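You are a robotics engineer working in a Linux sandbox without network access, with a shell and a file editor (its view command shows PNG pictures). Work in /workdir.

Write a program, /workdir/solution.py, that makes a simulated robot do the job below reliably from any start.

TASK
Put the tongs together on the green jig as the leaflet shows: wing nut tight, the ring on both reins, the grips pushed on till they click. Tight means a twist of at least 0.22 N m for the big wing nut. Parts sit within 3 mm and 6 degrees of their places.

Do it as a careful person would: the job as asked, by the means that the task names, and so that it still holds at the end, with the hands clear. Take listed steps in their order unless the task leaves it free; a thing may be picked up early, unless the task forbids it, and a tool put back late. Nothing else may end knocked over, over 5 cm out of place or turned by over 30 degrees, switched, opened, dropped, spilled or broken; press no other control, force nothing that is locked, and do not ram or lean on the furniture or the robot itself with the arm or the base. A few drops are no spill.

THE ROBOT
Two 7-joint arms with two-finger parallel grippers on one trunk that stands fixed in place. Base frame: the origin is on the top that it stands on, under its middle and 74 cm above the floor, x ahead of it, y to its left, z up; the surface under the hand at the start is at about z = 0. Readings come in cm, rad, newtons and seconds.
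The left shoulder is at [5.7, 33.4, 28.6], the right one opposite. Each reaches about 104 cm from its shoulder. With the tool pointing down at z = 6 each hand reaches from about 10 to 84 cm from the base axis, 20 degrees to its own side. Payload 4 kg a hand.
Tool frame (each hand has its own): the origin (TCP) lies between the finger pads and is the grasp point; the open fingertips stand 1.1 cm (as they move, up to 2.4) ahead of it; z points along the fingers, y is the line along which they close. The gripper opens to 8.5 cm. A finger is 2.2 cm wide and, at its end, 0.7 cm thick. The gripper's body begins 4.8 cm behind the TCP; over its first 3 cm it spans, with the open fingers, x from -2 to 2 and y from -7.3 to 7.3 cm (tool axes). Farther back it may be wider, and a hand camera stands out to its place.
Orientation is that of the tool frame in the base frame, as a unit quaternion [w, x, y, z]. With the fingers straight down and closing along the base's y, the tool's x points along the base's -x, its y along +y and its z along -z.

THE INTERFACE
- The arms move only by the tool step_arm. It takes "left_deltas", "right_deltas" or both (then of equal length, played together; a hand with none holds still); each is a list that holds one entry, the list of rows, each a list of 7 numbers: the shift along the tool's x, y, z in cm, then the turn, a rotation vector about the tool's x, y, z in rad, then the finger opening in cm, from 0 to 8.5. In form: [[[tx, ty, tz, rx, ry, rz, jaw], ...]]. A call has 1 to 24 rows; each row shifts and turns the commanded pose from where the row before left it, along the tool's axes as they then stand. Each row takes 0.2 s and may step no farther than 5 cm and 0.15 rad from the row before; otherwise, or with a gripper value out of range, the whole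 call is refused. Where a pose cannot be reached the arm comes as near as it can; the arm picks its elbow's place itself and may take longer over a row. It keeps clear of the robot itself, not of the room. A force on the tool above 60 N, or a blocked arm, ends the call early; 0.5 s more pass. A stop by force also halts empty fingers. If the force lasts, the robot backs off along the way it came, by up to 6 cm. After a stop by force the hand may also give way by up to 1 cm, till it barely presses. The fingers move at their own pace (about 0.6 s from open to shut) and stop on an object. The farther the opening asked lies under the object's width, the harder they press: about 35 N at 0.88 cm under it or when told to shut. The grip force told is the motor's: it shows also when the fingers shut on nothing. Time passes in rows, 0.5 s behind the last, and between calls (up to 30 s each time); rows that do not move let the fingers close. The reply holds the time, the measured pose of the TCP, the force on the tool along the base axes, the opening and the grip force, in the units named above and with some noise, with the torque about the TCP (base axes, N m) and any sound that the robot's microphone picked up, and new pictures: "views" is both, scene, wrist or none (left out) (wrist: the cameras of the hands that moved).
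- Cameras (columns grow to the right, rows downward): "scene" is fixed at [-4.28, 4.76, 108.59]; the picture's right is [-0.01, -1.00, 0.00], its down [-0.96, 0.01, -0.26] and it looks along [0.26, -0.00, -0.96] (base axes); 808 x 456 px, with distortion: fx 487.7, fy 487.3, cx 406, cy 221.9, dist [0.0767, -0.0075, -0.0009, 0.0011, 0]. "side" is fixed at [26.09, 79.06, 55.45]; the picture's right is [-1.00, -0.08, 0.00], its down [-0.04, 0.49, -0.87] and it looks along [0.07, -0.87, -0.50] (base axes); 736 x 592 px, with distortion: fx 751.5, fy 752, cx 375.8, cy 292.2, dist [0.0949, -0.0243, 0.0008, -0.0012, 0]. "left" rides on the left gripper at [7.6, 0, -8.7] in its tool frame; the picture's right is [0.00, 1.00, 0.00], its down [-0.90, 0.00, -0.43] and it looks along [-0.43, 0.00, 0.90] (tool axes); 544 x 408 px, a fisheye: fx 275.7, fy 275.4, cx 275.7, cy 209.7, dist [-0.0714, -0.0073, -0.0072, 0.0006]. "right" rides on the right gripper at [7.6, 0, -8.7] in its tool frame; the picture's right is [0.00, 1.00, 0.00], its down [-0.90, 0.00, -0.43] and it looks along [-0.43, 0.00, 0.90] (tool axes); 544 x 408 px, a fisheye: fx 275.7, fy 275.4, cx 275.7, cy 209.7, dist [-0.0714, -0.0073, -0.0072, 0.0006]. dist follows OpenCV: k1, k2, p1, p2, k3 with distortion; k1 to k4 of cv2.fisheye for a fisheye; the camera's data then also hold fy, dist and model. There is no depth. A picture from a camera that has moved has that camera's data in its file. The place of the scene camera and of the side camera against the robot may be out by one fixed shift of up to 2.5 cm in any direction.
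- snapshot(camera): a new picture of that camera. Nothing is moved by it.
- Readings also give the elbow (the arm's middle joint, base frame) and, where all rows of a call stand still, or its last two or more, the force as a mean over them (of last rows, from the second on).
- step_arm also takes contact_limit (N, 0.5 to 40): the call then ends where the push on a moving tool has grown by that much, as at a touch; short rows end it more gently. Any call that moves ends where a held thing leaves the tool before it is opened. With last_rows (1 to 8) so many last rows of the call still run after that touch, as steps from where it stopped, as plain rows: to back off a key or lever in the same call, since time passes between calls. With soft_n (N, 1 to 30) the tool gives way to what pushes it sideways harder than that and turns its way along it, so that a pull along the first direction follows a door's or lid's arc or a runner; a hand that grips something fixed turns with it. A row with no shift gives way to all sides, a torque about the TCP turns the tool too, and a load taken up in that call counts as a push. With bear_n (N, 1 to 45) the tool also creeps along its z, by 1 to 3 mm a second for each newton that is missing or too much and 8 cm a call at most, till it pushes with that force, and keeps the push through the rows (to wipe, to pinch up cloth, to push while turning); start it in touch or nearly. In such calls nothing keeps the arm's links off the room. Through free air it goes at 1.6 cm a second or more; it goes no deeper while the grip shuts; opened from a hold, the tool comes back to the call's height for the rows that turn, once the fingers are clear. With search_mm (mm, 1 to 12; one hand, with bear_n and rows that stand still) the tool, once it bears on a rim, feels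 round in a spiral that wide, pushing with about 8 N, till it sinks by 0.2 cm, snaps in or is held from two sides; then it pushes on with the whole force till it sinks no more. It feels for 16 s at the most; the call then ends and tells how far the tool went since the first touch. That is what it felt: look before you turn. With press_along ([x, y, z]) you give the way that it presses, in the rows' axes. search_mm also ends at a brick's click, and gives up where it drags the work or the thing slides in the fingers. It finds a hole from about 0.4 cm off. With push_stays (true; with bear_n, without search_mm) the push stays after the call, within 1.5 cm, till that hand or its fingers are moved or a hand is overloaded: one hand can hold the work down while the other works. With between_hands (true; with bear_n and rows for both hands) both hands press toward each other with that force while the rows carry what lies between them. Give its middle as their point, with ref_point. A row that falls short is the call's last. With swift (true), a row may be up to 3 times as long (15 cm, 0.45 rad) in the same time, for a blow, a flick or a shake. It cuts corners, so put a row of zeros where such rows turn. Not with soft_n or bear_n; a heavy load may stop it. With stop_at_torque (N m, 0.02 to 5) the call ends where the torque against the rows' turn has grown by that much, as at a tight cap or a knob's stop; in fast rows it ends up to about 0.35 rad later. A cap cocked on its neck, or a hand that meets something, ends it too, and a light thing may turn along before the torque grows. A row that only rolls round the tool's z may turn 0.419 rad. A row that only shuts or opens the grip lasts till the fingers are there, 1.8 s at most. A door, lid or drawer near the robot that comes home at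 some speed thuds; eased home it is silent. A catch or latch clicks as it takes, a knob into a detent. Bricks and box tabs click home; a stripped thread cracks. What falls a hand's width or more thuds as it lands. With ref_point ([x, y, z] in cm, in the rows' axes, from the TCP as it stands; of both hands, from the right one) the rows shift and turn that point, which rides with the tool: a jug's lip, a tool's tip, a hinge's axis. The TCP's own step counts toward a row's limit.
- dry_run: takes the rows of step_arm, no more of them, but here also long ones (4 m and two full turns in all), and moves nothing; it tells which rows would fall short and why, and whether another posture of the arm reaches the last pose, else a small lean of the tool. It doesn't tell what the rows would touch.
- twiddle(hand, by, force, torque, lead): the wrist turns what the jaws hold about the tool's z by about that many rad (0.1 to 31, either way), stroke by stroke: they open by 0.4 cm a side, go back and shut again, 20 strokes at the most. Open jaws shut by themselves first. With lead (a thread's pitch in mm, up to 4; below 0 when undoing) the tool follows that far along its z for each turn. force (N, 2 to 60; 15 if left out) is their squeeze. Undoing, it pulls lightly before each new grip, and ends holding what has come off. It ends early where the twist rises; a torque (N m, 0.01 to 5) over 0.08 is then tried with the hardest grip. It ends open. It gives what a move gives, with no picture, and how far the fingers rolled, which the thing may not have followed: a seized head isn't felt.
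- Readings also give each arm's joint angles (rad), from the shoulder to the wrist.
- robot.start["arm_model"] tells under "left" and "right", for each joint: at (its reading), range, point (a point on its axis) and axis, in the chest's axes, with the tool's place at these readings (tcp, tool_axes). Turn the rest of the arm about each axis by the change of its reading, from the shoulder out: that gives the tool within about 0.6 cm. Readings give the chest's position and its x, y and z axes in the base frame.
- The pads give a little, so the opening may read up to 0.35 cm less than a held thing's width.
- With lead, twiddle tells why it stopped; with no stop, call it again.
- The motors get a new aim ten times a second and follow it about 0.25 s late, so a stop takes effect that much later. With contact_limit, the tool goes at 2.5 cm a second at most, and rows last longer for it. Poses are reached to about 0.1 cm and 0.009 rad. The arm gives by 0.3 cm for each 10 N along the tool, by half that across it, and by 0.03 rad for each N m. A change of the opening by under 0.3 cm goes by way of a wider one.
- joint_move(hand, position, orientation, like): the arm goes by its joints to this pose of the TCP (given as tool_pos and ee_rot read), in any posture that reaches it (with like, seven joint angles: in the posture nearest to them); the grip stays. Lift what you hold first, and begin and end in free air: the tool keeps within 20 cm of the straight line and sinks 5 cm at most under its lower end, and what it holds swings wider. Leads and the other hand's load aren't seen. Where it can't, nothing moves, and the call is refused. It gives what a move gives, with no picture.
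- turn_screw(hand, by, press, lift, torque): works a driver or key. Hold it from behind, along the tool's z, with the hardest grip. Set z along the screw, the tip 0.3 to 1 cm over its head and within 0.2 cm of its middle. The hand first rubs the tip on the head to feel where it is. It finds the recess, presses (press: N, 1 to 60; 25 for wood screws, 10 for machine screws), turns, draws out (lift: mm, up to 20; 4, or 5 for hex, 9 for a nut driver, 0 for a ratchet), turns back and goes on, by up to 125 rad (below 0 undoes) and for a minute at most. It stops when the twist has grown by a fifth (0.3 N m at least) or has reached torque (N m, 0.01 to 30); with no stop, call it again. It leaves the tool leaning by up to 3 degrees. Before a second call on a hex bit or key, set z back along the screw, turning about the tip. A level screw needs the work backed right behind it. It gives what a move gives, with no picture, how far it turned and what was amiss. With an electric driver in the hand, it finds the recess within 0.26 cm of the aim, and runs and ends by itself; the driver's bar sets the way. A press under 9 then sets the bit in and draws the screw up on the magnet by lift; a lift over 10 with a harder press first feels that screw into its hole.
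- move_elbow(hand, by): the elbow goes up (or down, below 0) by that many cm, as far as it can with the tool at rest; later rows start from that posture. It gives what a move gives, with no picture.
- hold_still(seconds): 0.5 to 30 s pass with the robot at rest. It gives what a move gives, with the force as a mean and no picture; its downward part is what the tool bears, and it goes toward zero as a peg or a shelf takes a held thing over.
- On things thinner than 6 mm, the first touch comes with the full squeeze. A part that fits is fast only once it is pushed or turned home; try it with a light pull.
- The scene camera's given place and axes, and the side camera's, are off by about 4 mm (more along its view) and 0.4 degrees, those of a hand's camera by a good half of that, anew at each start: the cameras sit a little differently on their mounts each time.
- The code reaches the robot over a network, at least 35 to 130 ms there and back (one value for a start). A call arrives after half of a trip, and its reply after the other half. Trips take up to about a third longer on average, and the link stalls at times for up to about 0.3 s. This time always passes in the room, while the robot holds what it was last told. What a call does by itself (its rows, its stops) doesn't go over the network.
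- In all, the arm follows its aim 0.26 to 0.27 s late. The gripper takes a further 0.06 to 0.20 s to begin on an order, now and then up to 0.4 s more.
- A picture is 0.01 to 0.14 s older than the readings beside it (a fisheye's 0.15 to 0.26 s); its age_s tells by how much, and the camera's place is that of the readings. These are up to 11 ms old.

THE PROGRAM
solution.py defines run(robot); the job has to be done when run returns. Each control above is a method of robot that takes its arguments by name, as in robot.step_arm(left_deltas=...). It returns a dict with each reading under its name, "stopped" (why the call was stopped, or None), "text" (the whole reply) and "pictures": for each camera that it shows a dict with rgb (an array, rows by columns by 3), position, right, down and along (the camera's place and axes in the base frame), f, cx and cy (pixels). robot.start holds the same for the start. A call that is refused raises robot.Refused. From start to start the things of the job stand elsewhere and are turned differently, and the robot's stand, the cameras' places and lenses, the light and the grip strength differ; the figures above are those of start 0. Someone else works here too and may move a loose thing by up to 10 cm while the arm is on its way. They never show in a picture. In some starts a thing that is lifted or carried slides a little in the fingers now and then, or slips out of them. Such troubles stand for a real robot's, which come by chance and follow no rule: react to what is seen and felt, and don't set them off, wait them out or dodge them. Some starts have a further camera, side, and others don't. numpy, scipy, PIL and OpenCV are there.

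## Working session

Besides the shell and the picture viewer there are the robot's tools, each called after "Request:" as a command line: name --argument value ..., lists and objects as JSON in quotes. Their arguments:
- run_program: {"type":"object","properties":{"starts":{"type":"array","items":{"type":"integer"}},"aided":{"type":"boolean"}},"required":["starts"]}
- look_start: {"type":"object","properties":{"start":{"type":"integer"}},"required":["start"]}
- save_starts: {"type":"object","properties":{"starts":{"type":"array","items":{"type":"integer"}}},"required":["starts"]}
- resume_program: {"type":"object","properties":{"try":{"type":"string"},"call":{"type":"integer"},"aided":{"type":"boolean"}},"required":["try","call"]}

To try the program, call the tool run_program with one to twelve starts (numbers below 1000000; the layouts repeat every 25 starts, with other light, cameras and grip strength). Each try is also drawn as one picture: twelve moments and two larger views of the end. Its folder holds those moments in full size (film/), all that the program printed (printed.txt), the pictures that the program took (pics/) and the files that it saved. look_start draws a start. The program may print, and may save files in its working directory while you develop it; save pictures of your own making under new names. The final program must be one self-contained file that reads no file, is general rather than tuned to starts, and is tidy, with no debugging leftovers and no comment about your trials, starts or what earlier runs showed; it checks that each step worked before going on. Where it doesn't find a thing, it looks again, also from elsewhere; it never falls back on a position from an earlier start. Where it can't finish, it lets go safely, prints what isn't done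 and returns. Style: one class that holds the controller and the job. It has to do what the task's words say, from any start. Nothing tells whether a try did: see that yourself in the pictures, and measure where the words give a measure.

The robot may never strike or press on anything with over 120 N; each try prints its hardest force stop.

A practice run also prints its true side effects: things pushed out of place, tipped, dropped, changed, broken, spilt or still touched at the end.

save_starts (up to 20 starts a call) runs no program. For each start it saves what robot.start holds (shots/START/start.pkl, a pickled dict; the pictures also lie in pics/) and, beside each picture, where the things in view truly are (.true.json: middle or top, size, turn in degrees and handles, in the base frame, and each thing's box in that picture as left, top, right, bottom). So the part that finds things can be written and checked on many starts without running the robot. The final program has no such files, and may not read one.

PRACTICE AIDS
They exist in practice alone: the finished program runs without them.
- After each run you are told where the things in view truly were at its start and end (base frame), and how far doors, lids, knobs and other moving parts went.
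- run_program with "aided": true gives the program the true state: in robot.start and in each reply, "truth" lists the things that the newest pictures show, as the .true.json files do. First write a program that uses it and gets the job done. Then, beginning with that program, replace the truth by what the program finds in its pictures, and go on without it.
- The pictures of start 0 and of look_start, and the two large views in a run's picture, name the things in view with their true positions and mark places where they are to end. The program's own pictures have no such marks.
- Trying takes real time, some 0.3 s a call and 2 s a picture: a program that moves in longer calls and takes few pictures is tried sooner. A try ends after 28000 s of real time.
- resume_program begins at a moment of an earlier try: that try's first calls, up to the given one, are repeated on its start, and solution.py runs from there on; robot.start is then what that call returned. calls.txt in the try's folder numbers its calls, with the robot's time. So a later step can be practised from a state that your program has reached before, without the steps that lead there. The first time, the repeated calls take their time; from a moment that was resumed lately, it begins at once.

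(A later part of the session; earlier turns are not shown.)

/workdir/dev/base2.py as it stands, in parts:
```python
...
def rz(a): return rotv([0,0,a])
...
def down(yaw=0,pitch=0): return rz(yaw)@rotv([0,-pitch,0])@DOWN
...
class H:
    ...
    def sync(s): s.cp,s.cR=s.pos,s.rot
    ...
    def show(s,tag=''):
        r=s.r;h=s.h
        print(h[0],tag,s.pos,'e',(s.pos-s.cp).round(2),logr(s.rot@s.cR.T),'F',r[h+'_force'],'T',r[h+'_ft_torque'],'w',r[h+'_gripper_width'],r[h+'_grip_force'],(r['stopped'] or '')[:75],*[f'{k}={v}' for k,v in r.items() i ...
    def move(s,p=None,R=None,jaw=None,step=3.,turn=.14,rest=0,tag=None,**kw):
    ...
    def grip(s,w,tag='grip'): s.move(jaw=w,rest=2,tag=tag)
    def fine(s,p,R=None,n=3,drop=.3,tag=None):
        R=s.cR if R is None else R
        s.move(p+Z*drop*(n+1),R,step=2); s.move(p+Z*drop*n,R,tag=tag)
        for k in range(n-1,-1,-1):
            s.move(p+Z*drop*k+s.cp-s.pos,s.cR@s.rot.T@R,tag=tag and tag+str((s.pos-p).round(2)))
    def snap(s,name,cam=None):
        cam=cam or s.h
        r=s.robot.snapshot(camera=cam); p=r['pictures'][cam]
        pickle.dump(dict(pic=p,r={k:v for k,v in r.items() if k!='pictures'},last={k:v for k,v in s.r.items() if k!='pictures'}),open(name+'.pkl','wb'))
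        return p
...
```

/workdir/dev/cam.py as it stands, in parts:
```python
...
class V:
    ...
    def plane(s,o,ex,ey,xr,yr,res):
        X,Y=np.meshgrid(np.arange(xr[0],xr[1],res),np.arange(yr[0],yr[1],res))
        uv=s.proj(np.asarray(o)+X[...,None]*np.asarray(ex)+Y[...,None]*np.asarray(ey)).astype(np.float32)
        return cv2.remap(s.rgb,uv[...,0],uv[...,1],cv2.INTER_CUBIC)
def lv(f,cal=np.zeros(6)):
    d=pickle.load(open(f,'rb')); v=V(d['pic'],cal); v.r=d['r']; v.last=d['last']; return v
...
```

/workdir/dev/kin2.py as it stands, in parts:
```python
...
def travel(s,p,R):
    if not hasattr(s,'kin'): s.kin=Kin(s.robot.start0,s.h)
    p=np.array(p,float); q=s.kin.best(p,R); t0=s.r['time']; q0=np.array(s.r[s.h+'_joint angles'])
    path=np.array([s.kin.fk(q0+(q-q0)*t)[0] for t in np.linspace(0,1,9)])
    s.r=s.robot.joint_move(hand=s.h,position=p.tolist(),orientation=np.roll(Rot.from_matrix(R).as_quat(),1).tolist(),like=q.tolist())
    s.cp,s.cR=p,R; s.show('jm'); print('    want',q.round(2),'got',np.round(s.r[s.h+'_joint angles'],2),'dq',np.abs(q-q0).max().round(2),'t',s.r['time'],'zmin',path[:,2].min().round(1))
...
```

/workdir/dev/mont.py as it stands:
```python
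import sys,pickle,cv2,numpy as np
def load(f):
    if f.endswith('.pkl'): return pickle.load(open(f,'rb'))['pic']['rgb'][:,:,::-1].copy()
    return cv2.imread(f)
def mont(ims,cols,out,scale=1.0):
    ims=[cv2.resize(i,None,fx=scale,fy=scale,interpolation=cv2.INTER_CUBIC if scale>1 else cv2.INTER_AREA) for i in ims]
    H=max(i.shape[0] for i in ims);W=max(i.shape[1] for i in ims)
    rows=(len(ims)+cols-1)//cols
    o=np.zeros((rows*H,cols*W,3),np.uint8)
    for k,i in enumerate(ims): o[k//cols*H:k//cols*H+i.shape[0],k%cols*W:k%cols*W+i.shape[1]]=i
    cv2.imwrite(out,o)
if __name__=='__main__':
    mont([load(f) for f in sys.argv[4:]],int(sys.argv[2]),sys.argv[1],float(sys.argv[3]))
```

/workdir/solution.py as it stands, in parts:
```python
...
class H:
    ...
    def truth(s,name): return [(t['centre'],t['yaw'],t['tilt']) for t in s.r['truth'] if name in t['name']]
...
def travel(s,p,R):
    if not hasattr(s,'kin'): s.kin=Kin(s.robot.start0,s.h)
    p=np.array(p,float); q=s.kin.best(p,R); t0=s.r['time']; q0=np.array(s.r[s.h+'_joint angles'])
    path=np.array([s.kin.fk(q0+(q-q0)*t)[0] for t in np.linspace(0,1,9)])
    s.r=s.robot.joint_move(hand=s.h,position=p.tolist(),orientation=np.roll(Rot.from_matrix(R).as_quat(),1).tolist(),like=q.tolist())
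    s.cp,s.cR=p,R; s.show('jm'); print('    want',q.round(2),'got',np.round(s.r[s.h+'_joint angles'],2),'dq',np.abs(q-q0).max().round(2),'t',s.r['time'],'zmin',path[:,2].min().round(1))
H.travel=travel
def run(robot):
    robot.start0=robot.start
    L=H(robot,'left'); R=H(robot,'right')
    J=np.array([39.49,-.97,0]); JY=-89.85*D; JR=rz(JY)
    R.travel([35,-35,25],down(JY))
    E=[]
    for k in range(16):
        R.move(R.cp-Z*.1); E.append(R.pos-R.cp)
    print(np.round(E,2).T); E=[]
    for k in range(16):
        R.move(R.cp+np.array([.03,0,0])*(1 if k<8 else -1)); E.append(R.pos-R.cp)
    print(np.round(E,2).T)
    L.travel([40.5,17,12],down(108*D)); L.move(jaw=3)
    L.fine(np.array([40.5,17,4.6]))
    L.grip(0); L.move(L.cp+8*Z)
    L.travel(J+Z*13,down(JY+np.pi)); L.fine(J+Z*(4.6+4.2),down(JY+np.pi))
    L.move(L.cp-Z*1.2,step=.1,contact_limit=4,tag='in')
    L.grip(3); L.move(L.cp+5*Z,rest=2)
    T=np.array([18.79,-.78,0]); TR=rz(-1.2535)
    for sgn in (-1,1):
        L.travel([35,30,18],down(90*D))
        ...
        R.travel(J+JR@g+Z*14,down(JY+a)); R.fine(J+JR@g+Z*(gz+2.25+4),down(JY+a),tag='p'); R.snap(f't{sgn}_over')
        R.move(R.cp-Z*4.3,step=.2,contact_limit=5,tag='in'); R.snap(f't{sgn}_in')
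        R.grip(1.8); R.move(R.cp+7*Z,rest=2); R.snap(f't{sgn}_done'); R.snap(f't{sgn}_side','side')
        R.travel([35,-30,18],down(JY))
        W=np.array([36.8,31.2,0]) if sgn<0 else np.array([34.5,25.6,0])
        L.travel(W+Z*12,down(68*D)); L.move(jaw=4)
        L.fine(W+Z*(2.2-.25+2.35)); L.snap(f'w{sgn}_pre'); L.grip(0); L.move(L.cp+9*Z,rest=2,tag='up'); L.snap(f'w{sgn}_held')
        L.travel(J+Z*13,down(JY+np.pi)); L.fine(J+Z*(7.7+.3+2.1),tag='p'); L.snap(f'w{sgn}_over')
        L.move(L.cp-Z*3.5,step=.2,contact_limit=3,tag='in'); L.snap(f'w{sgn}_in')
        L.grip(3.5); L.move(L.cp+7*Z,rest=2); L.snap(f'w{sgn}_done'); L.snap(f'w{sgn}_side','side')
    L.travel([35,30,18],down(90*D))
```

View /tmp/a.png

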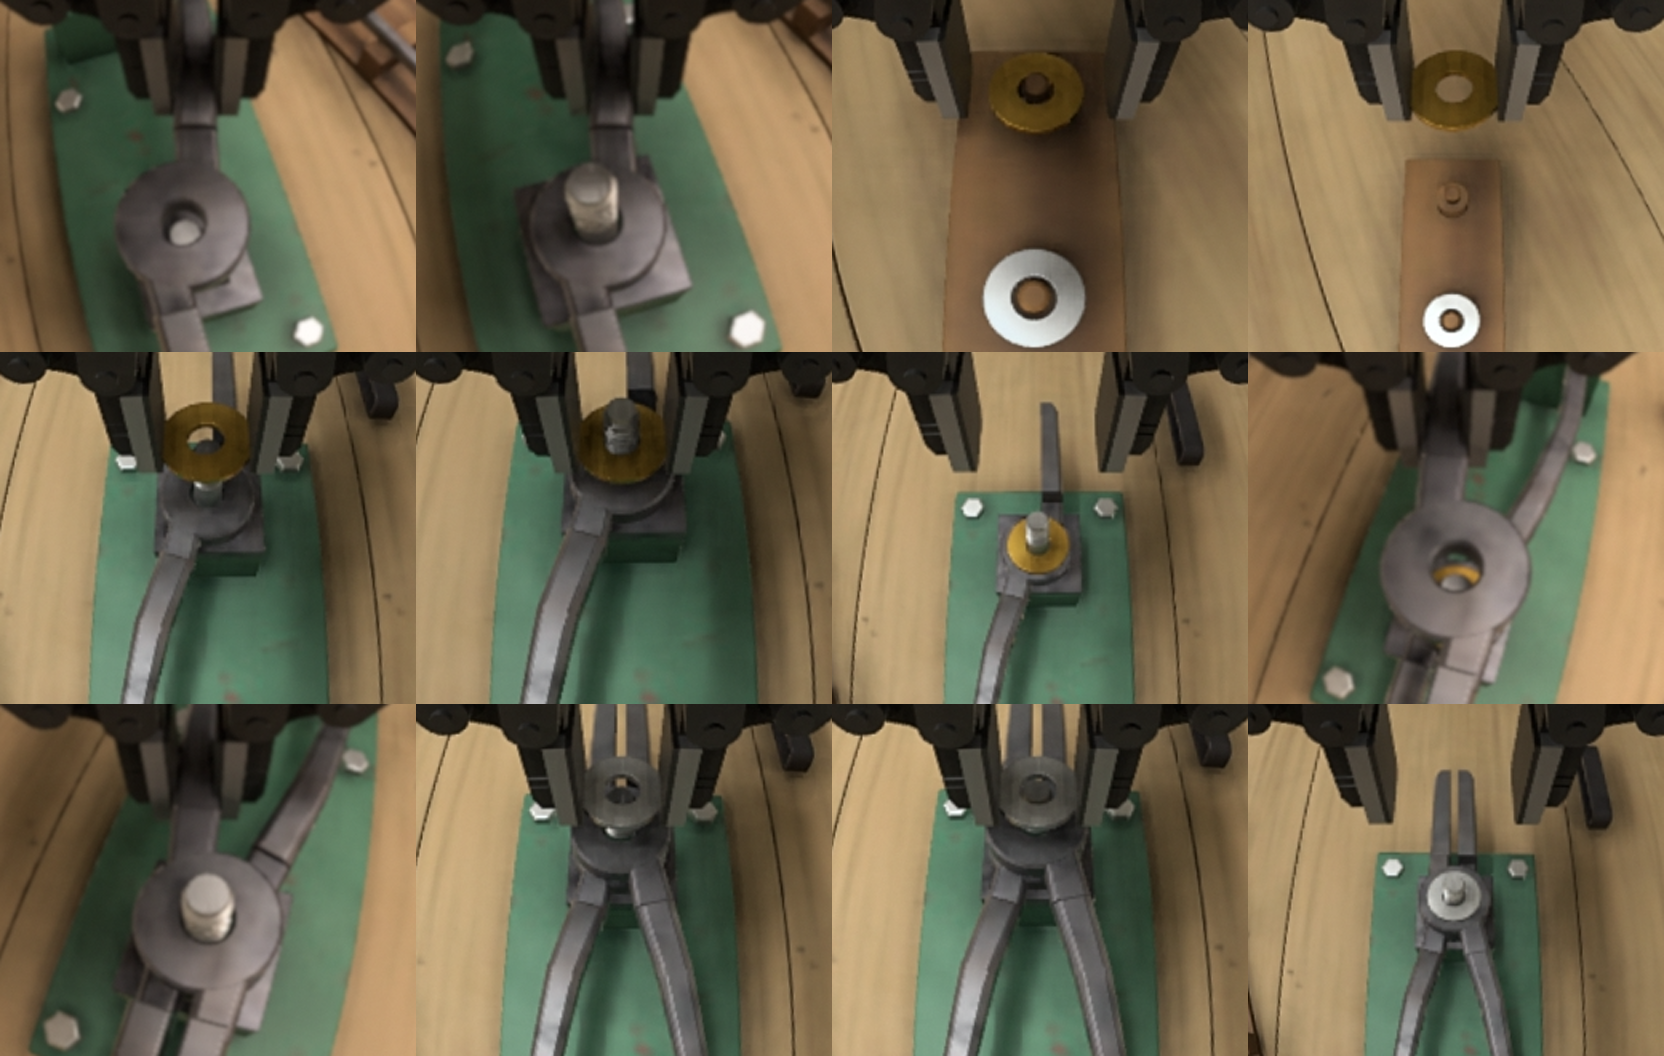

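```bash
cd /workdir; cat > dev/m6.py <<'EOF'
from cam import *; from mont import mont
d='/workdir/runs/003_start0/'
R=rz(np.radians(2)); o=np.array([61.1,-8.6,0])+R@[-9.4,0,0]; ex=-R[:,1]; s=np.radians(54.5); ey=-(R[:,0]*np.cos(s)+np.array([0,0,np.sin(s)]))
ims=[]
for n,xr,yr in (('leaf8',(6,21),(-9,-2)),('leaf10',(-10,5),(-9,-2))):
    ims.append(lv(d+n+'.pkl').plane(o,ex,ey,xr,yr,.0167)[:,:,::-1])
mont(ims,2,'/tmp/a.png')
EOF
cd dev; python3 m6.py; cd ..
cat dev/base2.py dev/kin2.py > solution.py; cat >> solution.py <<'EOF'
def run(robot):
    robot.start0=pickle.load(open('/workdir/shots/1/start.pkl','rb')) if 'arm_model' not in robot.start else robot.start
    print(list(robot.start))
    L=H(robot,'left'); R=H(robot,'right')
    J=np.array([39.49,-.97,0]); JY=-89.85*D; JR=rz(JY)
    N=np.array([36.5,-20.8,0])
    R.travel(N+Z*12,down(-114*D)); R.move(jaw=3)
    R.fine(N+Z*(2.4+.15)); R.snap('n_pre'); R.grip(0); R.move(R.cp+10*Z); R.snap('n_held')
    R.travel(J+Z*14,down(0*D)); R.fine(J+Z*(7.7+2.55+.3),tag='p'); R.snap('n_over')
    R.move(R.cp-Z*1.0,step=.1,contact_limit=3,tag='in'); R.snap('n_in')
    print(R.r['text'])
    for k in range(4):
        R.r=robot.step_arm(right_deltas=[[[0,0,0,0,0,.2,0]]*6],bear_n=5); R.sync(); R.show('turn'); print(R.r['text'].split('\n')[-3:],R.r.get('truth'))
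    R.snap('n_turned')
    R.grip(6); R.snap('n_open'); R.snap('n_side','side'); print(robot.snapshot(camera='side')['truth'])
EOF
```

```text
(no output)
```

View /tmp/a.png

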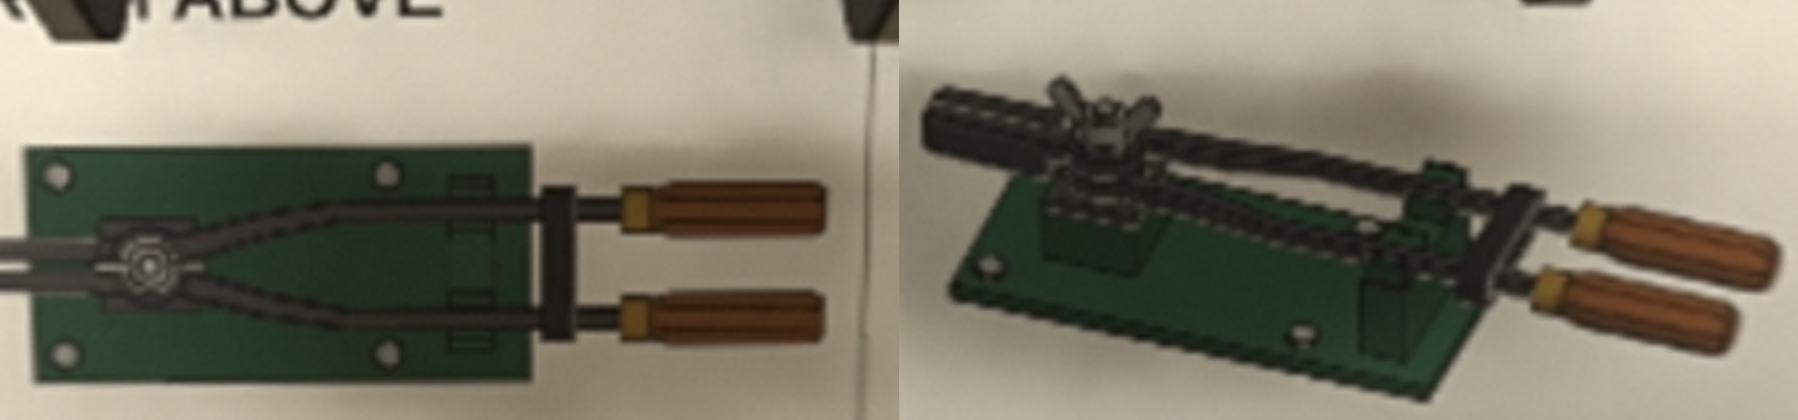

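Request:
resume_program --try "runs/006_start1" --call 152 --aided true

```text
start 1: the program ran to its end; ended at 213 s after 29 calls; force stops 0; side effects: none; picture: runs/007_start1/film.png
truly, at the start (base frame, cm): pivot bolt middle [40.5, 17.0, 2.2], turned 108.0 degrees; grooved tong half middle [18.6, -9.3, 2.6], turned -119.0 degrees; brass washer middle [36.8, 31.2, 2.3], turned -112.0 degrees; grooved tong half middle [23.9, -7.6, 2.6], turned 124.0 degrees; steel washer middle [34.5, 25.6, 2.3], turned -112.0 degrees; rein ring middle [49.2, 9.3, 1.0], turned -179.0 degrees; big wing nut middle [36.5, -20.7, 1.1], turned 66.0 degrees; wooden grip middle [27.4, -47.6, 1.1], turned -78.0 degrees; wooden grip middle [39.6, -38.2, 1.1], turned -103.0 degrees; leaflet middle [67.2, -13.1, 13.3], turned -93.0 degrees; peg board middle [35.6, 28.4, 1.4], turned -112.0 degrees; tong rest middle [20.8, -6.9, 1.1], turned -72.0 degrees
truly, at the end (base frame, cm): pivot bolt middle [43.7, -18.2, 2.2], turned -69.0 degrees; grooved tong half middle [41.6, -10.5, 3.8], turned 112.0 degrees; brass washer middle [43.7, -18.3, 2.3], turned 139.0 degrees; grooved tong half middle [38.4, -24.3, 1.8], turned -62.0 degrees; steel washer middle [43.8, -18.3, 3.5], turned -132.0 degrees; rein ring middle [50.4, -1.7, 1.0], turned 33.0 degrees; big wing nut middle [40.1, -1.0, 5.0], turned -107.0 degrees; wooden grip middle [27.4, -47.6, 1.1], turned -78.0 degrees; wooden grip middle [25.3, -39.0, 1.1], turned 23.0 degrees; peg board middle [36.6, 30.0, 1.4], turned -106.0 degrees; tong rest middle [17.0, -9.1, 1.1], turned -54.0 degrees
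 {'name': 'steel washer', 'centre': [43.8, -18.3, 3.5], 'size': [2.3, 2.3, 0.2], 'yaw': -132.0, 'tilt': 10, 'foot_top_z': [3.1, 3.9]}, {'name': 'rein ring', 'centre': [50.4, -1.7, 1.0], 'size': [1.4, 6.6, 2.0], 'yaw': 33.0, 'tilt': 0, 'foot_top_z': [0.0, 2.0]}, {'name': 'big wing nut', 'centre': [39.9, -0.9, 5.0], 'size': [4.7, 1.8, 2.2], 'yaw': -109.0, 'tilt': 8, 'foot_top_z': [3.8, 6.3]}, {'name': 'wooden grip', 'centre': [27.4, -47.6, 1.1], 'size': [2.2, 2.2, 8.5], 'yaw': -78.0, 'tilt': 90, 'foot_top_z': [0.0, 2.2]}, {'name': 'wooden grip', 'centre': [25.5, -39.0, 1.2], 'size': [2.2, 2.2, 8.5], 'yaw': 9.0, 'tilt': 90, 'foot_top_z': [-0.1, 2.4]}, {'name': 'peg board', 'centre': [36.6, 30.0, 1.4], 'size': [11.0, 5.0, 2.8], 'yaw': -106.0, 'tilt': 0, 'foot_top_z': [0.0, 2.8]}, {'name': 'tong rest', 'centre': [17.0, -9.1, 1.1], 'size': [25.0, 12.0, 2.2], 'yaw': -54.0, 'tilt': 0, 'foot_top_z': [0.0, 2.2]}]
r grip [40.06 -1.11  6.91] e [0.12 0.06 0.02] [ 0.001 -0.01   0.017] F [0.5, 0.3, 1.1] T [-0.02, -0.01, -0.01] w 6.06 0.1 
[{'name': 'pivot bolt', 'centre': [43.7, -18.2, 2.2], 'size': [1.7, 1.7, 4.3], 'yaw': -69.0, 'tilt': 3, 'foot_top_z': [0.0, 4.4]}, {'name': 'grooved tong half', 'centre': [41.6, -10.5, 3.8], 'size': [2.0, 4.3, 31.3], 'yaw': 112.0, 'tilt': 79, 'foot_top_z': [-0.1, 7.7]}, {'name': 'brass washer', 'centre': [43.7, -18.3, 2.3], 'size': [2.6, 2.6, 0.2], 'yaw': 139.0, 'tilt': 11, 'foot_top_z': [1.9, 2.7]}, {'name': 'grooved tong half', 'centre': [38.4, -24.3, 1.8], 'size': [2.0, 4.3, 31.3], 'yaw': -62.0, 'tilt': 93, 'foot_top_z': [-0.4, 4.0]}, {'name': 'steel washer', 'centre': [43.8, -18.3, 3.5], 'size': [2.3, 2.3, 0.2], 'yaw': -132.0, 'tilt': 11, 'foot_top_z': [3.1, 3.9]}, {'name': 'rein ring', 'centre': [50.4, -1.7, 1.0], 'size': [1.4, 6.6, 2.0], 'yaw':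 33.0, 'tilt': 0, 'foot_top_z': [0.0, 2.0]}, {'name': 'big wing nut', 'centre': [40.1, -1.0, 5.0], 'size': [4.7, 1.8, 2.2], 'yaw': -107.0, 'tilt': 8, 'foot_top_z': [3.7, 6.3]}, {'name': 'wooden grip', 'centre': [27.4, -47.6, 1.1], 'size': [2.2, 2.2, 8.5], 'yaw': -78.0, 'tilt': 90, 'foot_top_z': [0.0, 2.2]}, {'name': 'wooden grip', 'centre': [25.3, -39.0, 1.1], 'size': [2.2, 2.2, 8.5], 'yaw': 23.0, 'tilt': 90, 'foot_top_z': [0.0, 2.2]}, {'name': 'peg board', 'centre': [36.6, 30.0, 1.4], 'size': [11.0, 5.0, 2.8], 'yaw': -106.0, 'tilt': 0, 'foot_top_z': [0.0, 2.8]}, {'name': 'tong rest', 'centre': [17.0, -9.1, 1.1], 'size': [25.0, 12.0, 2.2], 'yaw': -54.0, 'tilt': 0, 'foot_top_z': [0.0, 2.2]}]
```

```bash
cd /workdir; sed 's/ stopped in row.*/ STOP/' runs/007_start1/printed.txt | cut -c1-220 | head -50; wc -l runs/007_start1/calls.txt; sed -n '148,160p' runs/007_start1/calls.txt; ls runs/007_start1/film
```

```text
['stopped', 'text', 'time', 'left_tool_pos', 'left_ee_rot', 'left_force', 'left_ft_torque', 'left_gripper_width', 'left_grip_force', 'left_joint angles', 'left_elbow', 'right_tool_pos', 'right_ee_rot', 'right_force', 'ri
r jm [ 36.51 -20.77  12.  ] e [0.01 0.03 0.  ] [-0.003  0.001 -0.001] F [0.8, -0.3, 0.0] T [0.02, 0.0, 0.03] w 1.78 0.0 
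    want [-0.06  0.41 -0.57  2.15  0.35  0.68  0.41] got [-0.05  0.41 -0.56  2.14  0.34  0.68  0.41] dq 0.78 t 179.4 zmin 12.0
r grip [ 37.03 -20.98   2.6 ] e [ 0.47 -0.09  0.04] [0.004 0.    0.004] F [11.1, -4.4, 0.3] T [0.06, 0.25, 0.18] w 1.78 44.1 
r jm [39.54 -0.9  14.  ] e [0.05 0.07 0.  ] [ 0.004 -0.004 -0.004] F [0.4, 0.6, -3.0] T [0.1, -0.09, -0.29] w 1.78 44.0 
    want [ 0.5   0.58 -0.4   1.69  0.27  0.92  2.14] got [ 0.49  0.58 -0.41  1.69  0.28  0.92  2.12] dq 1.69 t 194.0 zmin 12.7
r p [39.48 -0.9  11.52] e [-0.01  0.07  0.07] [ 0.004 -0.002 -0.004] F [2.3, 0.3, -1.9] T [0.08, -0.01, -0.19] w 1.78 43.4 
r p[-0.01  0.07  0.97] [39.5  -1.   11.17] e [-0.    0.04  0.09] [ 0.    -0.004 -0.004] F [1.6, 0.4, -1.7] T [0.07, 0.02, -0.2] w 1.78 44.2 
r p[ 0.01 -0.03  0.62] [39.47 -1.07 10.72] e [-0.02 -0.06 -0.04] [-0.002  0.004 -0.008] F [0.9, 0.1, -1.7] T [0.03, -0.01, -0.17] w 1.78 43.6 
r p[-0.02 -0.1   0.17] [39.53 -0.98 10.66] e [ 0.02 -0.07  0.07] [ 0.004  0.002 -0.006] F [0.9, 1.3, -2.6] T [0.02, 0.0, -0.13] w 1.78 44.3 
r in [39.57 -0.89  9.56] e [ 0.06  0.02 -0.03] [-0.004  0.004  0.   ] F [2.8, 0.1, -2.0] T [0.02, 0.01, -0.08] w 1.78 43.5 
time: 200.7
left_tool_pos: [35.0, 30.02, 17.99]
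left_ee_rot: [0.002, -0.707, 0.707, -0.001]
left_force: [-1.3, -0.2, 0.4]
left_ft_torque: [-0.06, -0.01, 0.03]
left_gripper_width: 3.5
left_grip_force: 0.0
left_joint angles: [-0.641, 0.236, -0.867, 2.152, 0.244, 0.846, 1.196]
left_elbow: [13.09, 39.16, 69.78]
right_tool_pos: [39.57, -0.89, 9.56]
right_ee_rot: [0.0, -0.004, 1.0, -0.001]
right_force: [2.8, 0.1, -2.0]
right_ft_torque: [0.02, 0.01, -0.08]
right_gripper_width: 1.78
right_grip_force: 43.5
right_joint angles: [0.52, 0.656, -0.368, 1.735, 0.311, 0.81, 2.114]
right_elbow: [28.47, -20.84, 62.17]
right joints allow a turn about the tool's z of: [6.283, -1.571]
chest position: [0.01, 0.01, 28.58]
chest axes: [[1.0, 0.0, 0.0], [0.0, 1.0, 0.0], [0.0, 0.0, 1.0]]
r turn [39.47 -0.9   7.42] e [0. 0. 0.] [0. 0. 0.] F [0.0, -1.6, -2.0] T [0.0, 0.07, 0.17] w 1.78 43.3 
["right joints allow a turn about the tool's z of: [5.236, -2.793]", 'chest position: [0.01, 0.01, 28.58]', 'chest axes: [[1.0, 0.0, 0.0], [0.0, 1.0, 0.0], [0.0, 0.0, 1.0]]'] [{'name': 'pivot bolt', 'centre': [30.3, 13.9
r turn [39.68 -0.89  6.93] e [0. 0. 0.] [0. 0. 0.] F [1.6, -1.8, 4.1] T [-0.07, 0.06, 0.27] w 1.78 43.7 
["right joints allow a turn about the tool's z of: [4.014, -4.014]", 'chest position: [0.01, 0.01, 28.58]', 'chest axes: [[1.0, 0.0, 0.0], [0.0, 1.0, 0.0], [0.0, 0.0, 1.0]]'] [{'name': 'pivot bolt', 'centre': [49.8, 13.4
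r turn [39.57 -1.01  6.89] e [0. 0. 0.] [0. 0. 0.] F [0.3, -1.8, 2.5] T [0.05, 0.04, 0.53] w 1.78 43.6 
["right joints allow a turn about the tool's z of: [2.793, -5.236]", 'chest position: [0.01, 0.01, 28.58]', 'chest axes: [[1.0, 0.0, 0.0], [0.0, 1.0, 0.0], [0.0, 0.0, 1.0]]'] [{'name': 'pivot bolt', 'centre': [56.5, -4.7
r turn [39.94 -1.17  6.89] e [0. 0. 0.] [0. 0. 0.] F [6.5, -4.5, -1.4] T [-0.02, -0.24, 0.97] w 1.84 43.3 
["right joints allow a turn about the tool's z of: [1.571, -6.283]", 'chest position: [0.01, 0.01, 28.58]', 'chest axes: [[1.0, 0.0, 0.0], [0.0, 1.0, 0.0], [0.0, 0.0, 1.0]]'] [{'name': 'pivot bolt', 'centre': [43.8, -18.
r grip [40.06 -1.11  6.91] e [0.12 0.06 0.02] [ 0.001 -0.01   0.017] F [0.5, 0.3, 1.1] T [-0.02, -0.01, -0.01] w 6.06 0.1 
[{'name': 'pivot bolt', 'centre': [43.7, -18.2, 2.2], 'size': [1.7, 1.7, 4.3], 'yaw': -69.0, 'tilt': 3, 'foot_top_z': [0.0, 4.4]}, {'name': 'grooved tong half', 'centre': [41.6, -10.5, 3.8], 'size': [2.0, 4.3, 31.3], 'ya
181 runs/007_start1/calls.txt
148 170.8 s step_arm
149 172.4 s step_arm
150 172.4 s snapshot
151 172.5 s snapshot
152 176.3 s joint_move
153 179.4 s joint_move
154 180.6 s step_arm
155 182.1 s step_arm
156 182.9 s step_arm
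157 183.7 s step_arm
158 184.4 s step_arm
159 185.2 s step_arm
160 185.3 s snapshot
00_0s.png
01_16s.png
02_27s.png
03_46s.png
04_64s.png
05_75s.png
06_97s.png
07_112s.png
08_134s.png
09_160s.png
10_179s.png
11_213s.png
```

View /workdir/runs/007_start1/film.png

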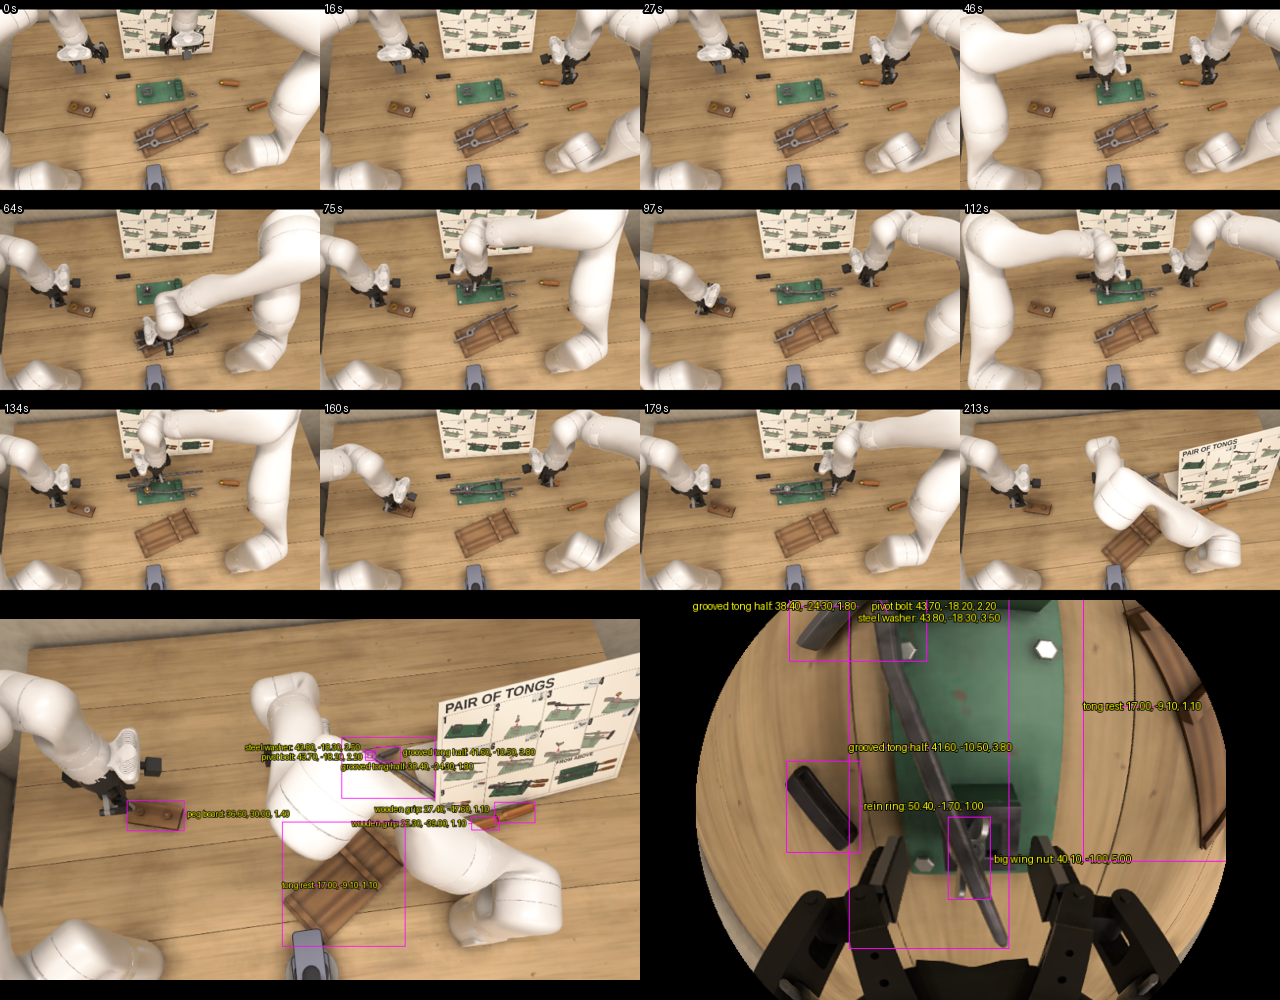

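```bash
cd /workdir; python3 - <<'EOF'
s=open('runs/006_start1/solution.py').read()
a=s.index("    E=[]\n    for k in range(16):"); b=s.index("    L.travel([40.5,17,12]")
s=s[:a]+'''    N=np.array([36.5,-20.8,0])
    R.travel(N+Z*12,down(-114*D)); R.move(jaw=3)
    R.fine(N+Z*(2.4+.15)); R.grip(0); R.move(R.cp+10*Z); N=np.array([46,-16,0])
    R.travel(N+Z*12,down(-90*D)); R.fine(N+Z*2.65); R.grip(3); R.move(R.cp+10*Z); R.travel([35,-35,25],down(JY))
'''+s[b:]
import re
s=re.sub(r"; [LR]\.snap\([^)]*\)","",s)
s=s.replace("; print('    want'","; 0 and print('    want'")
s+='''    R.travel(N+Z*12,down(-90*D)); R.move(jaw=3)
    R.fine(N+Z*(2.4+.15)); R.snap('n_pre'); R.grip(0); R.move(R.cp+10*Z); R.snap('n_held')
    R.travel(J+Z*14,down(0*D)); R.fine(J+Z*(7.7+2.55+.3),tag='p'); R.snap('n_over')
    R.move(R.cp-Z*1.0,step=.1,contact_limit=3,tag='in'); R.snap('n_in')
    for k in range(4):
        R.r=robot.step_arm(right_deltas=[[[0,0,0,0,0,.2,0]]*6],bear_n=5); R.sync(); R.show('turn'); print(R.truth('nut'),R.truth('bolt'))
    R.snap('n_turned')
    R.grip(6); R.snap('n_open'); R.snap('n_side','side'); print(R.truth('nut'),R.truth('bolt'))
'''
open('solution.py','w').write(s)
EOF
```

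```text
(no output)
```

Request:
run_program --starts '[1]' --aided true

```text
start 1: the program ran to its end; ended at 210 s after 142 calls; force stops 1, the hardest at 74 N; side effects: none; picture: runs/008_start1/film.png
truly, at the start (base frame, cm): pivot bolt middle [40.5, 17.0, 2.2], turned 108.0 degrees; grooved tong half middle [18.6, -9.3, 2.6], turned -119.0 degrees; brass washer middle [36.8, 31.2, 2.3], turned -112.0 degrees; grooved tong half middle [23.9, -7.6, 2.6], turned 124.0 degrees; steel washer middle [34.5, 25.6, 2.3], turned -112.0 degrees; rein ring middle [49.2, 9.3, 1.0], turned -179.0 degrees; big wing nut middle [36.5, -20.7, 1.1], turned 66.0 degrees; wooden grip middle [27.4, -47.6, 1.1], turned -78.0 degrees; wooden grip middle [39.6, -38.2, 1.1], turned -103.0 degrees; leaflet middle [67.2, -13.1, 13.3], turned -93.0 degrees; peg board middle [35.6, 28.4, 1.4], turned -112.0 degrees; tong rest middle [20.8, -6.9, 1.1], turned -72.0 degrees
truly, at the end (base frame, cm): pivot bolt middle [39.5, -1.0, 5.5], turned 90.0 degrees; grooved tong half middle [38.9, -9.1, 5.1], turned -124.0 degrees; brass washer middle [38.6, -3.1, 5.3], turned 37.0 degrees; grooved tong half middle [40.1, -9.1, 5.2], turned 13.0 degrees; steel washer middle [39.5, -0.9, 6.2], turned -89.0 degrees; rein ring middle [49.2, 9.3, 1.0], turned -179.0 degrees; big wing nut middle [46.3, -15.8, 1.1], turned 87.0 degrees; wooden grip middle [27.4, -47.6, 1.1], turned -78.0 degrees; wooden grip middle [39.6, -38.2, 1.1], turned -103.0 degrees; peg board middle [35.6, 28.4, 1.4], turned -112.0 degrees; tong rest middle [20.8, -6.9, 1.1], turned -72.0 degrees; leaflet middle [67.2, -13.1, 13.3], turned -93.0 degrees
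] T [-0.01, 0.02, -0.01] w 1.8 0.0 
r  [ 46.3  -15.91   4.04] e [0.3  0.09 1.49] [ 0.02   0.023 -0.   ] F [1.2, 0.8, 1.6] T [0.04, 0.06, 0.0] w 3.4 0.0 stopped in row 1 (right hand): the force on the tool passed its limit at 74 stops so far=1, the hardest at 74 N
r grip [ 46.29 -15.9    4.04] e [-0.01  0.01  0.  ] [-0.001 -0.016 -0.   ] F [0.5, -0.1, 0.2] T [0.01, 0.03, 0.02] w 0.0 34.9  stops so far=1, the hardest at 74 N
r jm [39.51 -1.01 14.  ] e [ 0.02 -0.04  0.  ] [0.    0.    0.002] F [-0.5, -0.5, -0.2] T [0.0, 0.01, 0.01] w 0.0 35.5  stops so far=1, the hardest at 74 N
r p [39.54 -1.09 11.45] e [ 0.05 -0.12 -0.  ] [0. 0. 0.] F [-0.1, -0.6, 1.4] T [-0.05, 0.01, -0.03] w 0.0 35.4  stops so far=1, the hardest at 74 N
r p[ 0.05 -0.12  0.9 ] [39.43 -0.87 11.21] e [-0.01 -0.02  0.06] [0. 0. 0.] F [-0.2, -0.6, 0.5] T [0.02, 0.0, 0.0] w 0.0 35.4  stops so far=1, the hardest at 74 N
r p[-0.06  0.1   0.66] [39.44 -0.96 10.83] e [-0.06 -0.01  0.04] [0. 0. 0.] F [0.2, 0.2, 0.1] T [-0.02, -0.05, -0.02] w 0.0 35.1  stops so far=1, the hardest at 74 N
r p[-0.05  0.01  0.28] [39.43 -0.95 10.65] e [-0.12  0.01  0.14] [0. 0. 0.] F [-1.1, -0.9, -0.9] T [-0.02, -0.01, 0.02] w 0.0 35.9  stops so far=1, the hardest at 74 N
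r in [39.57 -0.97 10.04] e [ 0.02 -0.01  0.53] [0.    0.002 0.   ] F [-0.4, -0.8, 1.0] T [0.03, 0.02, -0.04] w 0.0 34.3 stopped in row 8 (right hand): the force on the tool changed by as much as  stops so far=1, the hardest at 74 N
r turn [39.56 -0.95 10.04] e [0. 0. 0.] [0. 0. 0.] F [-0.8, -0.3, 5.0] T [-0.03, -0.02, 0.02] w 0.0 34.1  stops so far=1, the hardest at 74 N
[([46.3, -15.8, 1.1], 87.0, 0)] [([39.5, -1.0, 5.5], 90.0, 0)]
r turn [39.59 -0.96 10.04] e [0. 0. 0.] [0. 0. 0.] F [0.6, -0.1, 6.7] T [0.01, -0.01, -0.02] w 0.0 34.7  stops so far=1, the hardest at 74 N
[([46.3, -15.8, 1.1], 87.0, 0)] [([39.5, -1.0, 5.5], 90.0, 0)]
r turn [39.58 -0.99 10.04] e [0. 0. 0.] [0. 0. 0.] F [0.9, -0.7, 6.0] T [-0.01, 0.0, 0.01] w 0.0 34.1  stops so far=1, the hardest at 74 N
[([46.3, -15.8, 1.1], 87.0, 0)] [([39.5, -1.0, 5.5], 90.0, 0)]
r turn [39.57 -1.07 10.03] e [0. 0. 0.] [0. 0. 0.] F [0.2, -1.7, 4.3] T [-0.02, 0.03, -0.06] w 0.0 35.5  stops so far=1, the hardest at 74 N
[([46.3, -15.8, 1.1], 87.0, 0)] [([39.5, -1.0, 5.5], 90.0, 0)]
r grip [39.56 -1.08 10.03] e [-0.01 -0.01  0.  ] [-0.001 -0.001 -0.003] F [-0.5, 0.5, 0.3] T [-0.03, -0.02, 0.03] w 5.99 0.1  stops so far=1, the hardest at 74 N
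[([46.3, -15.8, 1.1], 87.0, 0)] [([39.5, -1.0, 5.5], 90.0, 0)]
```

```bash
cd /workdir; sed 's/ stopped in row.*/ STOP/' runs/008_start1/printed.txt | cut -c1-150 | sed -n '1,7p;22,33p;55,66p'; cat -n runs/008_start1/calls.txt | grep joint_move | awk '{printf "%s ",$2}'; python3 - <<'EOF'
import sys; sys.path.insert(0,'/workdir/dev')
from mont import *
d='/workdir/runs/008_start1/'
ims=[load(d+f'{k}.pkl')[::-1,::-1][60:320,140:400] for k in ('n_pre','n_open')]+[load(d+'n_side.pkl')[250:510,200:460]]
mont(ims,3,'/tmp/a.png',1.8)
EOF
```

```text
r jm [ 35.   -34.95  25.01] e [0.   0.05 0.01] [-0.001 -0.001  0.004] F [-0.1, 0.0, -0.1] T [0.02, 0.0, -0.01] w 8.5 0.0 
r jm [ 36.46 -20.73  11.99] e [-0.04  0.07 -0.01] [-0.003  0.005  0.006] F [0.6, 0.7, -0.7] T [-0.02, -0.01, -0.02] w 8.5 0.1 
r grip [ 36.6  -20.88   2.51] e [ 0.05 -0.03  0.05] [-0.004 -0.    -0.001] F [-0.5, 0.0, 0.1] T [-0.01, -0.01, 0.01] w 1.77 44.0 
r jm [ 45.98 -16.    11.99] e [-0.02  0.   -0.01] [ 0.004 -0.001 -0.003] F [0.1, 0.9, 0.2] T [0.0, 0.01, -0.03] w 1.7 43.4 
r grip [ 46.59 -15.89   3.9 ] e [0.31 0.01 0.14] [ 0.003  0.    -0.004] F [3.4, 0.8, 2.4] T [0.0, 0.16, -0.02] w 2.98 0.0 
r jm [ 35.   -35.04  25.01] e [ 0.   -0.04  0.01] [0.003 0.    0.   ] F [0.4, 0.4, 0.1] T [-0.02, 0.0, 0.01] w 3.03 0.1 
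l jm [40.48 17.02 11.98] e [-0.02  0.02 -0.02] [ 0.004 -0.001 -0.003] F [0.6, 0.4, -0.8] T [0.0, 0.04, 0.01] w 8.5 0.0 
r grip [38.03 -5.16  7.2 ] e [0.   0.   0.01] [0. 0. 0.] F [0.4, -0.2, -0.1] T [0.0, -0.02, 0.0] w 1.82 0.0 
r jm [ 34.97 -30.    18.  ] e [-0.03  0.    0.  ] [ 0.006 -0.003 -0.003] F [-1.0, -0.7, 0.7] T [0.01, -0.01, 0.01] w 1.82 0.0 
l jm [36.84 31.22 11.96] e [ 0.04  0.02 -0.04] [-0.005  0.004  0.002] F [0.4, 0.3, -0.1] T [0.0, -0.03, 0.01] w 3.06 0.0 
l grip [36.72 31.29  4.33] e [-0.03 -0.02  0.11] [0.002 0.004 0.002] F [0.8, -0.3, -0.3] T [0.04, 0.01, 0.02] w 2.56 44.0 
l up [36.83 31.23 13.15] e [ 0.08 -0.08 -0.07] [0.002 0.004 0.002] F [-0.8, -0.3, 0.3] T [0.0, 0.01, 0.03] w 2.56 43.7 
l jm [39.47 -0.95 12.97] e [-0.02  0.02 -0.03] [-0.003 -0.     0.   ] F [-0.4, 0.0, 0.0] T [0.01, 0.01, -0.01] w 2.56 43.6 
l p [39.43 -0.98 10.92] e [-0.06 -0.01 -0.08] [-0.003 -0.    -0.003] F [0.7, -0.3, -0.7] T [0.0, 0.02, -0.02] w 2.56 43.6 
l p[-0.06 -0.01  0.82] [39.57 -0.9  10.77] e [ 0.02  0.06 -0.01] [-0.006 -0.    -0.002] F [-1.0, 0.5, -0.2] T [0.0, -0.01, -0.02] w 2.56 43.6 
l p[0.08 0.07 0.67] [39.47 -0.89 10.41] e [-0.    0.14  0.  ] [ 0.001 -0.001 -0.002] F [-0.2, 0.1, -0.2] T [-0.01, -0.01, -0.01] w 2.56 44.3 
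l p[-0.02  0.08  0.31] [39.54 -1.05 10.17] e [0.05 0.06 0.07] [-0.001 -0.001 -0.005] F [0.1, 0.6, 0.2] T [0.02, -0.01, 0.03] w 2.56 44.4 
l in [39.5  -1.12  9.49] e [ 0.01 -0.01  2.89] [-0.001 -0.001 -0.003] F [-0.7, -0.3, 1.3] T [0.0, -0.02, -0.03] w 2.56 44.1 STOP
l grip [39.48 -1.19  9.49] e [-0.02 -0.07  0.  ] [0. 0. 0.] F [0.5, -0.9, 1.0] T [0.01, 0.03, -0.01] w 3.49 0.0 
l grip [39.67 -1.    9.7 ] e [ 0.07 -0.01  0.03] [0. 0. 0.] F [-0.3, -0.5, -0.8] T [-0.01, -0.03, -0.02] w 3.48 0.0 
l jm [35.   29.98 17.99] e [ 0.   -0.02 -0.01] [-0.001  0.001  0.003] F [-0.4, -1.3, -0.8] T [-0.02, 0.0, -0.06] w 3.48 0.0 
r jm [ 46.   -16.    12.02] e [0.   0.   0.02] [-0.     0.003 -0.001] F [-1.2, 0.4, 0.3] T [-0.01, 0.02, -0.01] w 1.8 0.0 
r  [ 46.3  -15.91   4.04] e [0.3  0.09 1.49] [ 0.02   0.023 -0.   ] F [1.2, 0.8, 1.6] T [0.04, 0.06, 0.0] w 3.4 0.0 STOP
r grip [ 46.29 -15.9    4.04] e [-0.01  0.01  0.  ] [-0.001 -0.016 -0.   ] F [0.5, -0.1, 0.2] T [0.01, 0.03, 0.02] w 0.0 34.9  stops so far=1, the har
r jm [39.51 -1.01 14.  ] e [ 0.02 -0.04  0.  ] [0.    0.    0.002] F [-0.5, -0.5, -0.2] T [0.0, 0.01, 0.01] w 0.0 35.5  stops so far=1, the hardest at
r p [39.54 -1.09 11.45] e [ 0.05 -0.12 -0.  ] [0. 0. 0.] F [-0.1, -0.6, 1.4] T [-0.05, 0.01, -0.03] w 0.0 35.4  stops so far=1, the hardest at 74 N
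r p[ 0.05 -0.12  0.9 ] [39.43 -0.87 11.21] e [-0.01 -0.02  0.06] [0. 0. 0.] F [-0.2, -0.6, 0.5] T [0.02, 0.0, 0.0] w 0.0 35.4  stops so far=1, the har
r p[-0.06  0.1   0.66] [39.44 -0.96 10.83] e [-0.06 -0.01  0.04] [0. 0. 0.] F [0.2, 0.2, 0.1] T [-0.02, -0.05, -0.02] w 0.0 35.1  stops so far=1, the 
r p[-0.05  0.01  0.28] [39.43 -0.95 10.65] e [-0.12  0.01  0.14] [0. 0. 0.] F [-1.1, -0.9, -0.9] T [-0.02, -0.01, 0.02] w 0.0 35.9  stops so far=1, th
r in [39.57 -0.97 10.04] e [ 0.02 -0.01  0.53] [0.    0.002 0.   ] F [-0.4, -0.8, 1.0] T [0.03, 0.02, -0.04] w 0.0 34.3 STOP
r turn [39.56 -0.95 10.04] e [0. 0. 0.] [0. 0. 0.] F [-0.8, -0.3, 5.0] T [-0.03, -0.02, 0.02] w 0.0 34.1  stops so far=1, the hardest at 74 N
1 2 11 19 20 29 38 39 48 57 58 67 76 77 86 95 96 105 114 115 126 
```

View /tmp/a.png

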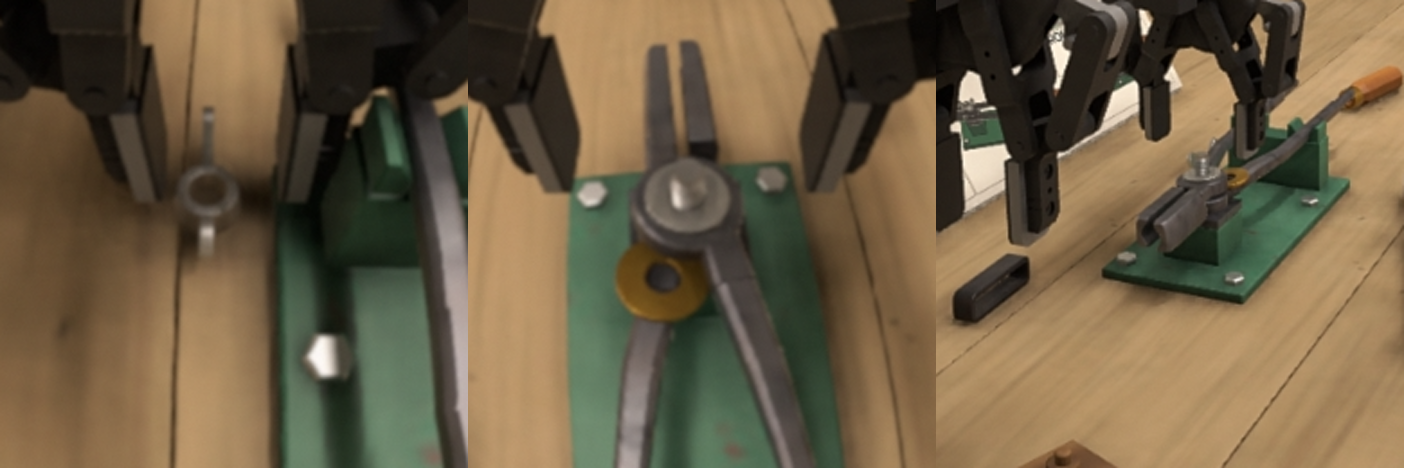

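```bash
cd /workdir; python3 - <<'EOF'
s=open('runs/008_start1/solution.py').read()
s=s.replace("N=np.array([46,-16,0])","N=np.array([32.5,-30,0])")
a=s.index("        L.move(L.cp-Z*3.5,step=.2,contact_limit=3,tag='in')")
s=s[:a].replace(",tag='p'","")+"        return\n"
open('solution.py','w').write(s)
EOF
sed -i "s/; print('    want'/; 0 and print('    want'/" dev/kin2.py
```

```text
(no output)
```

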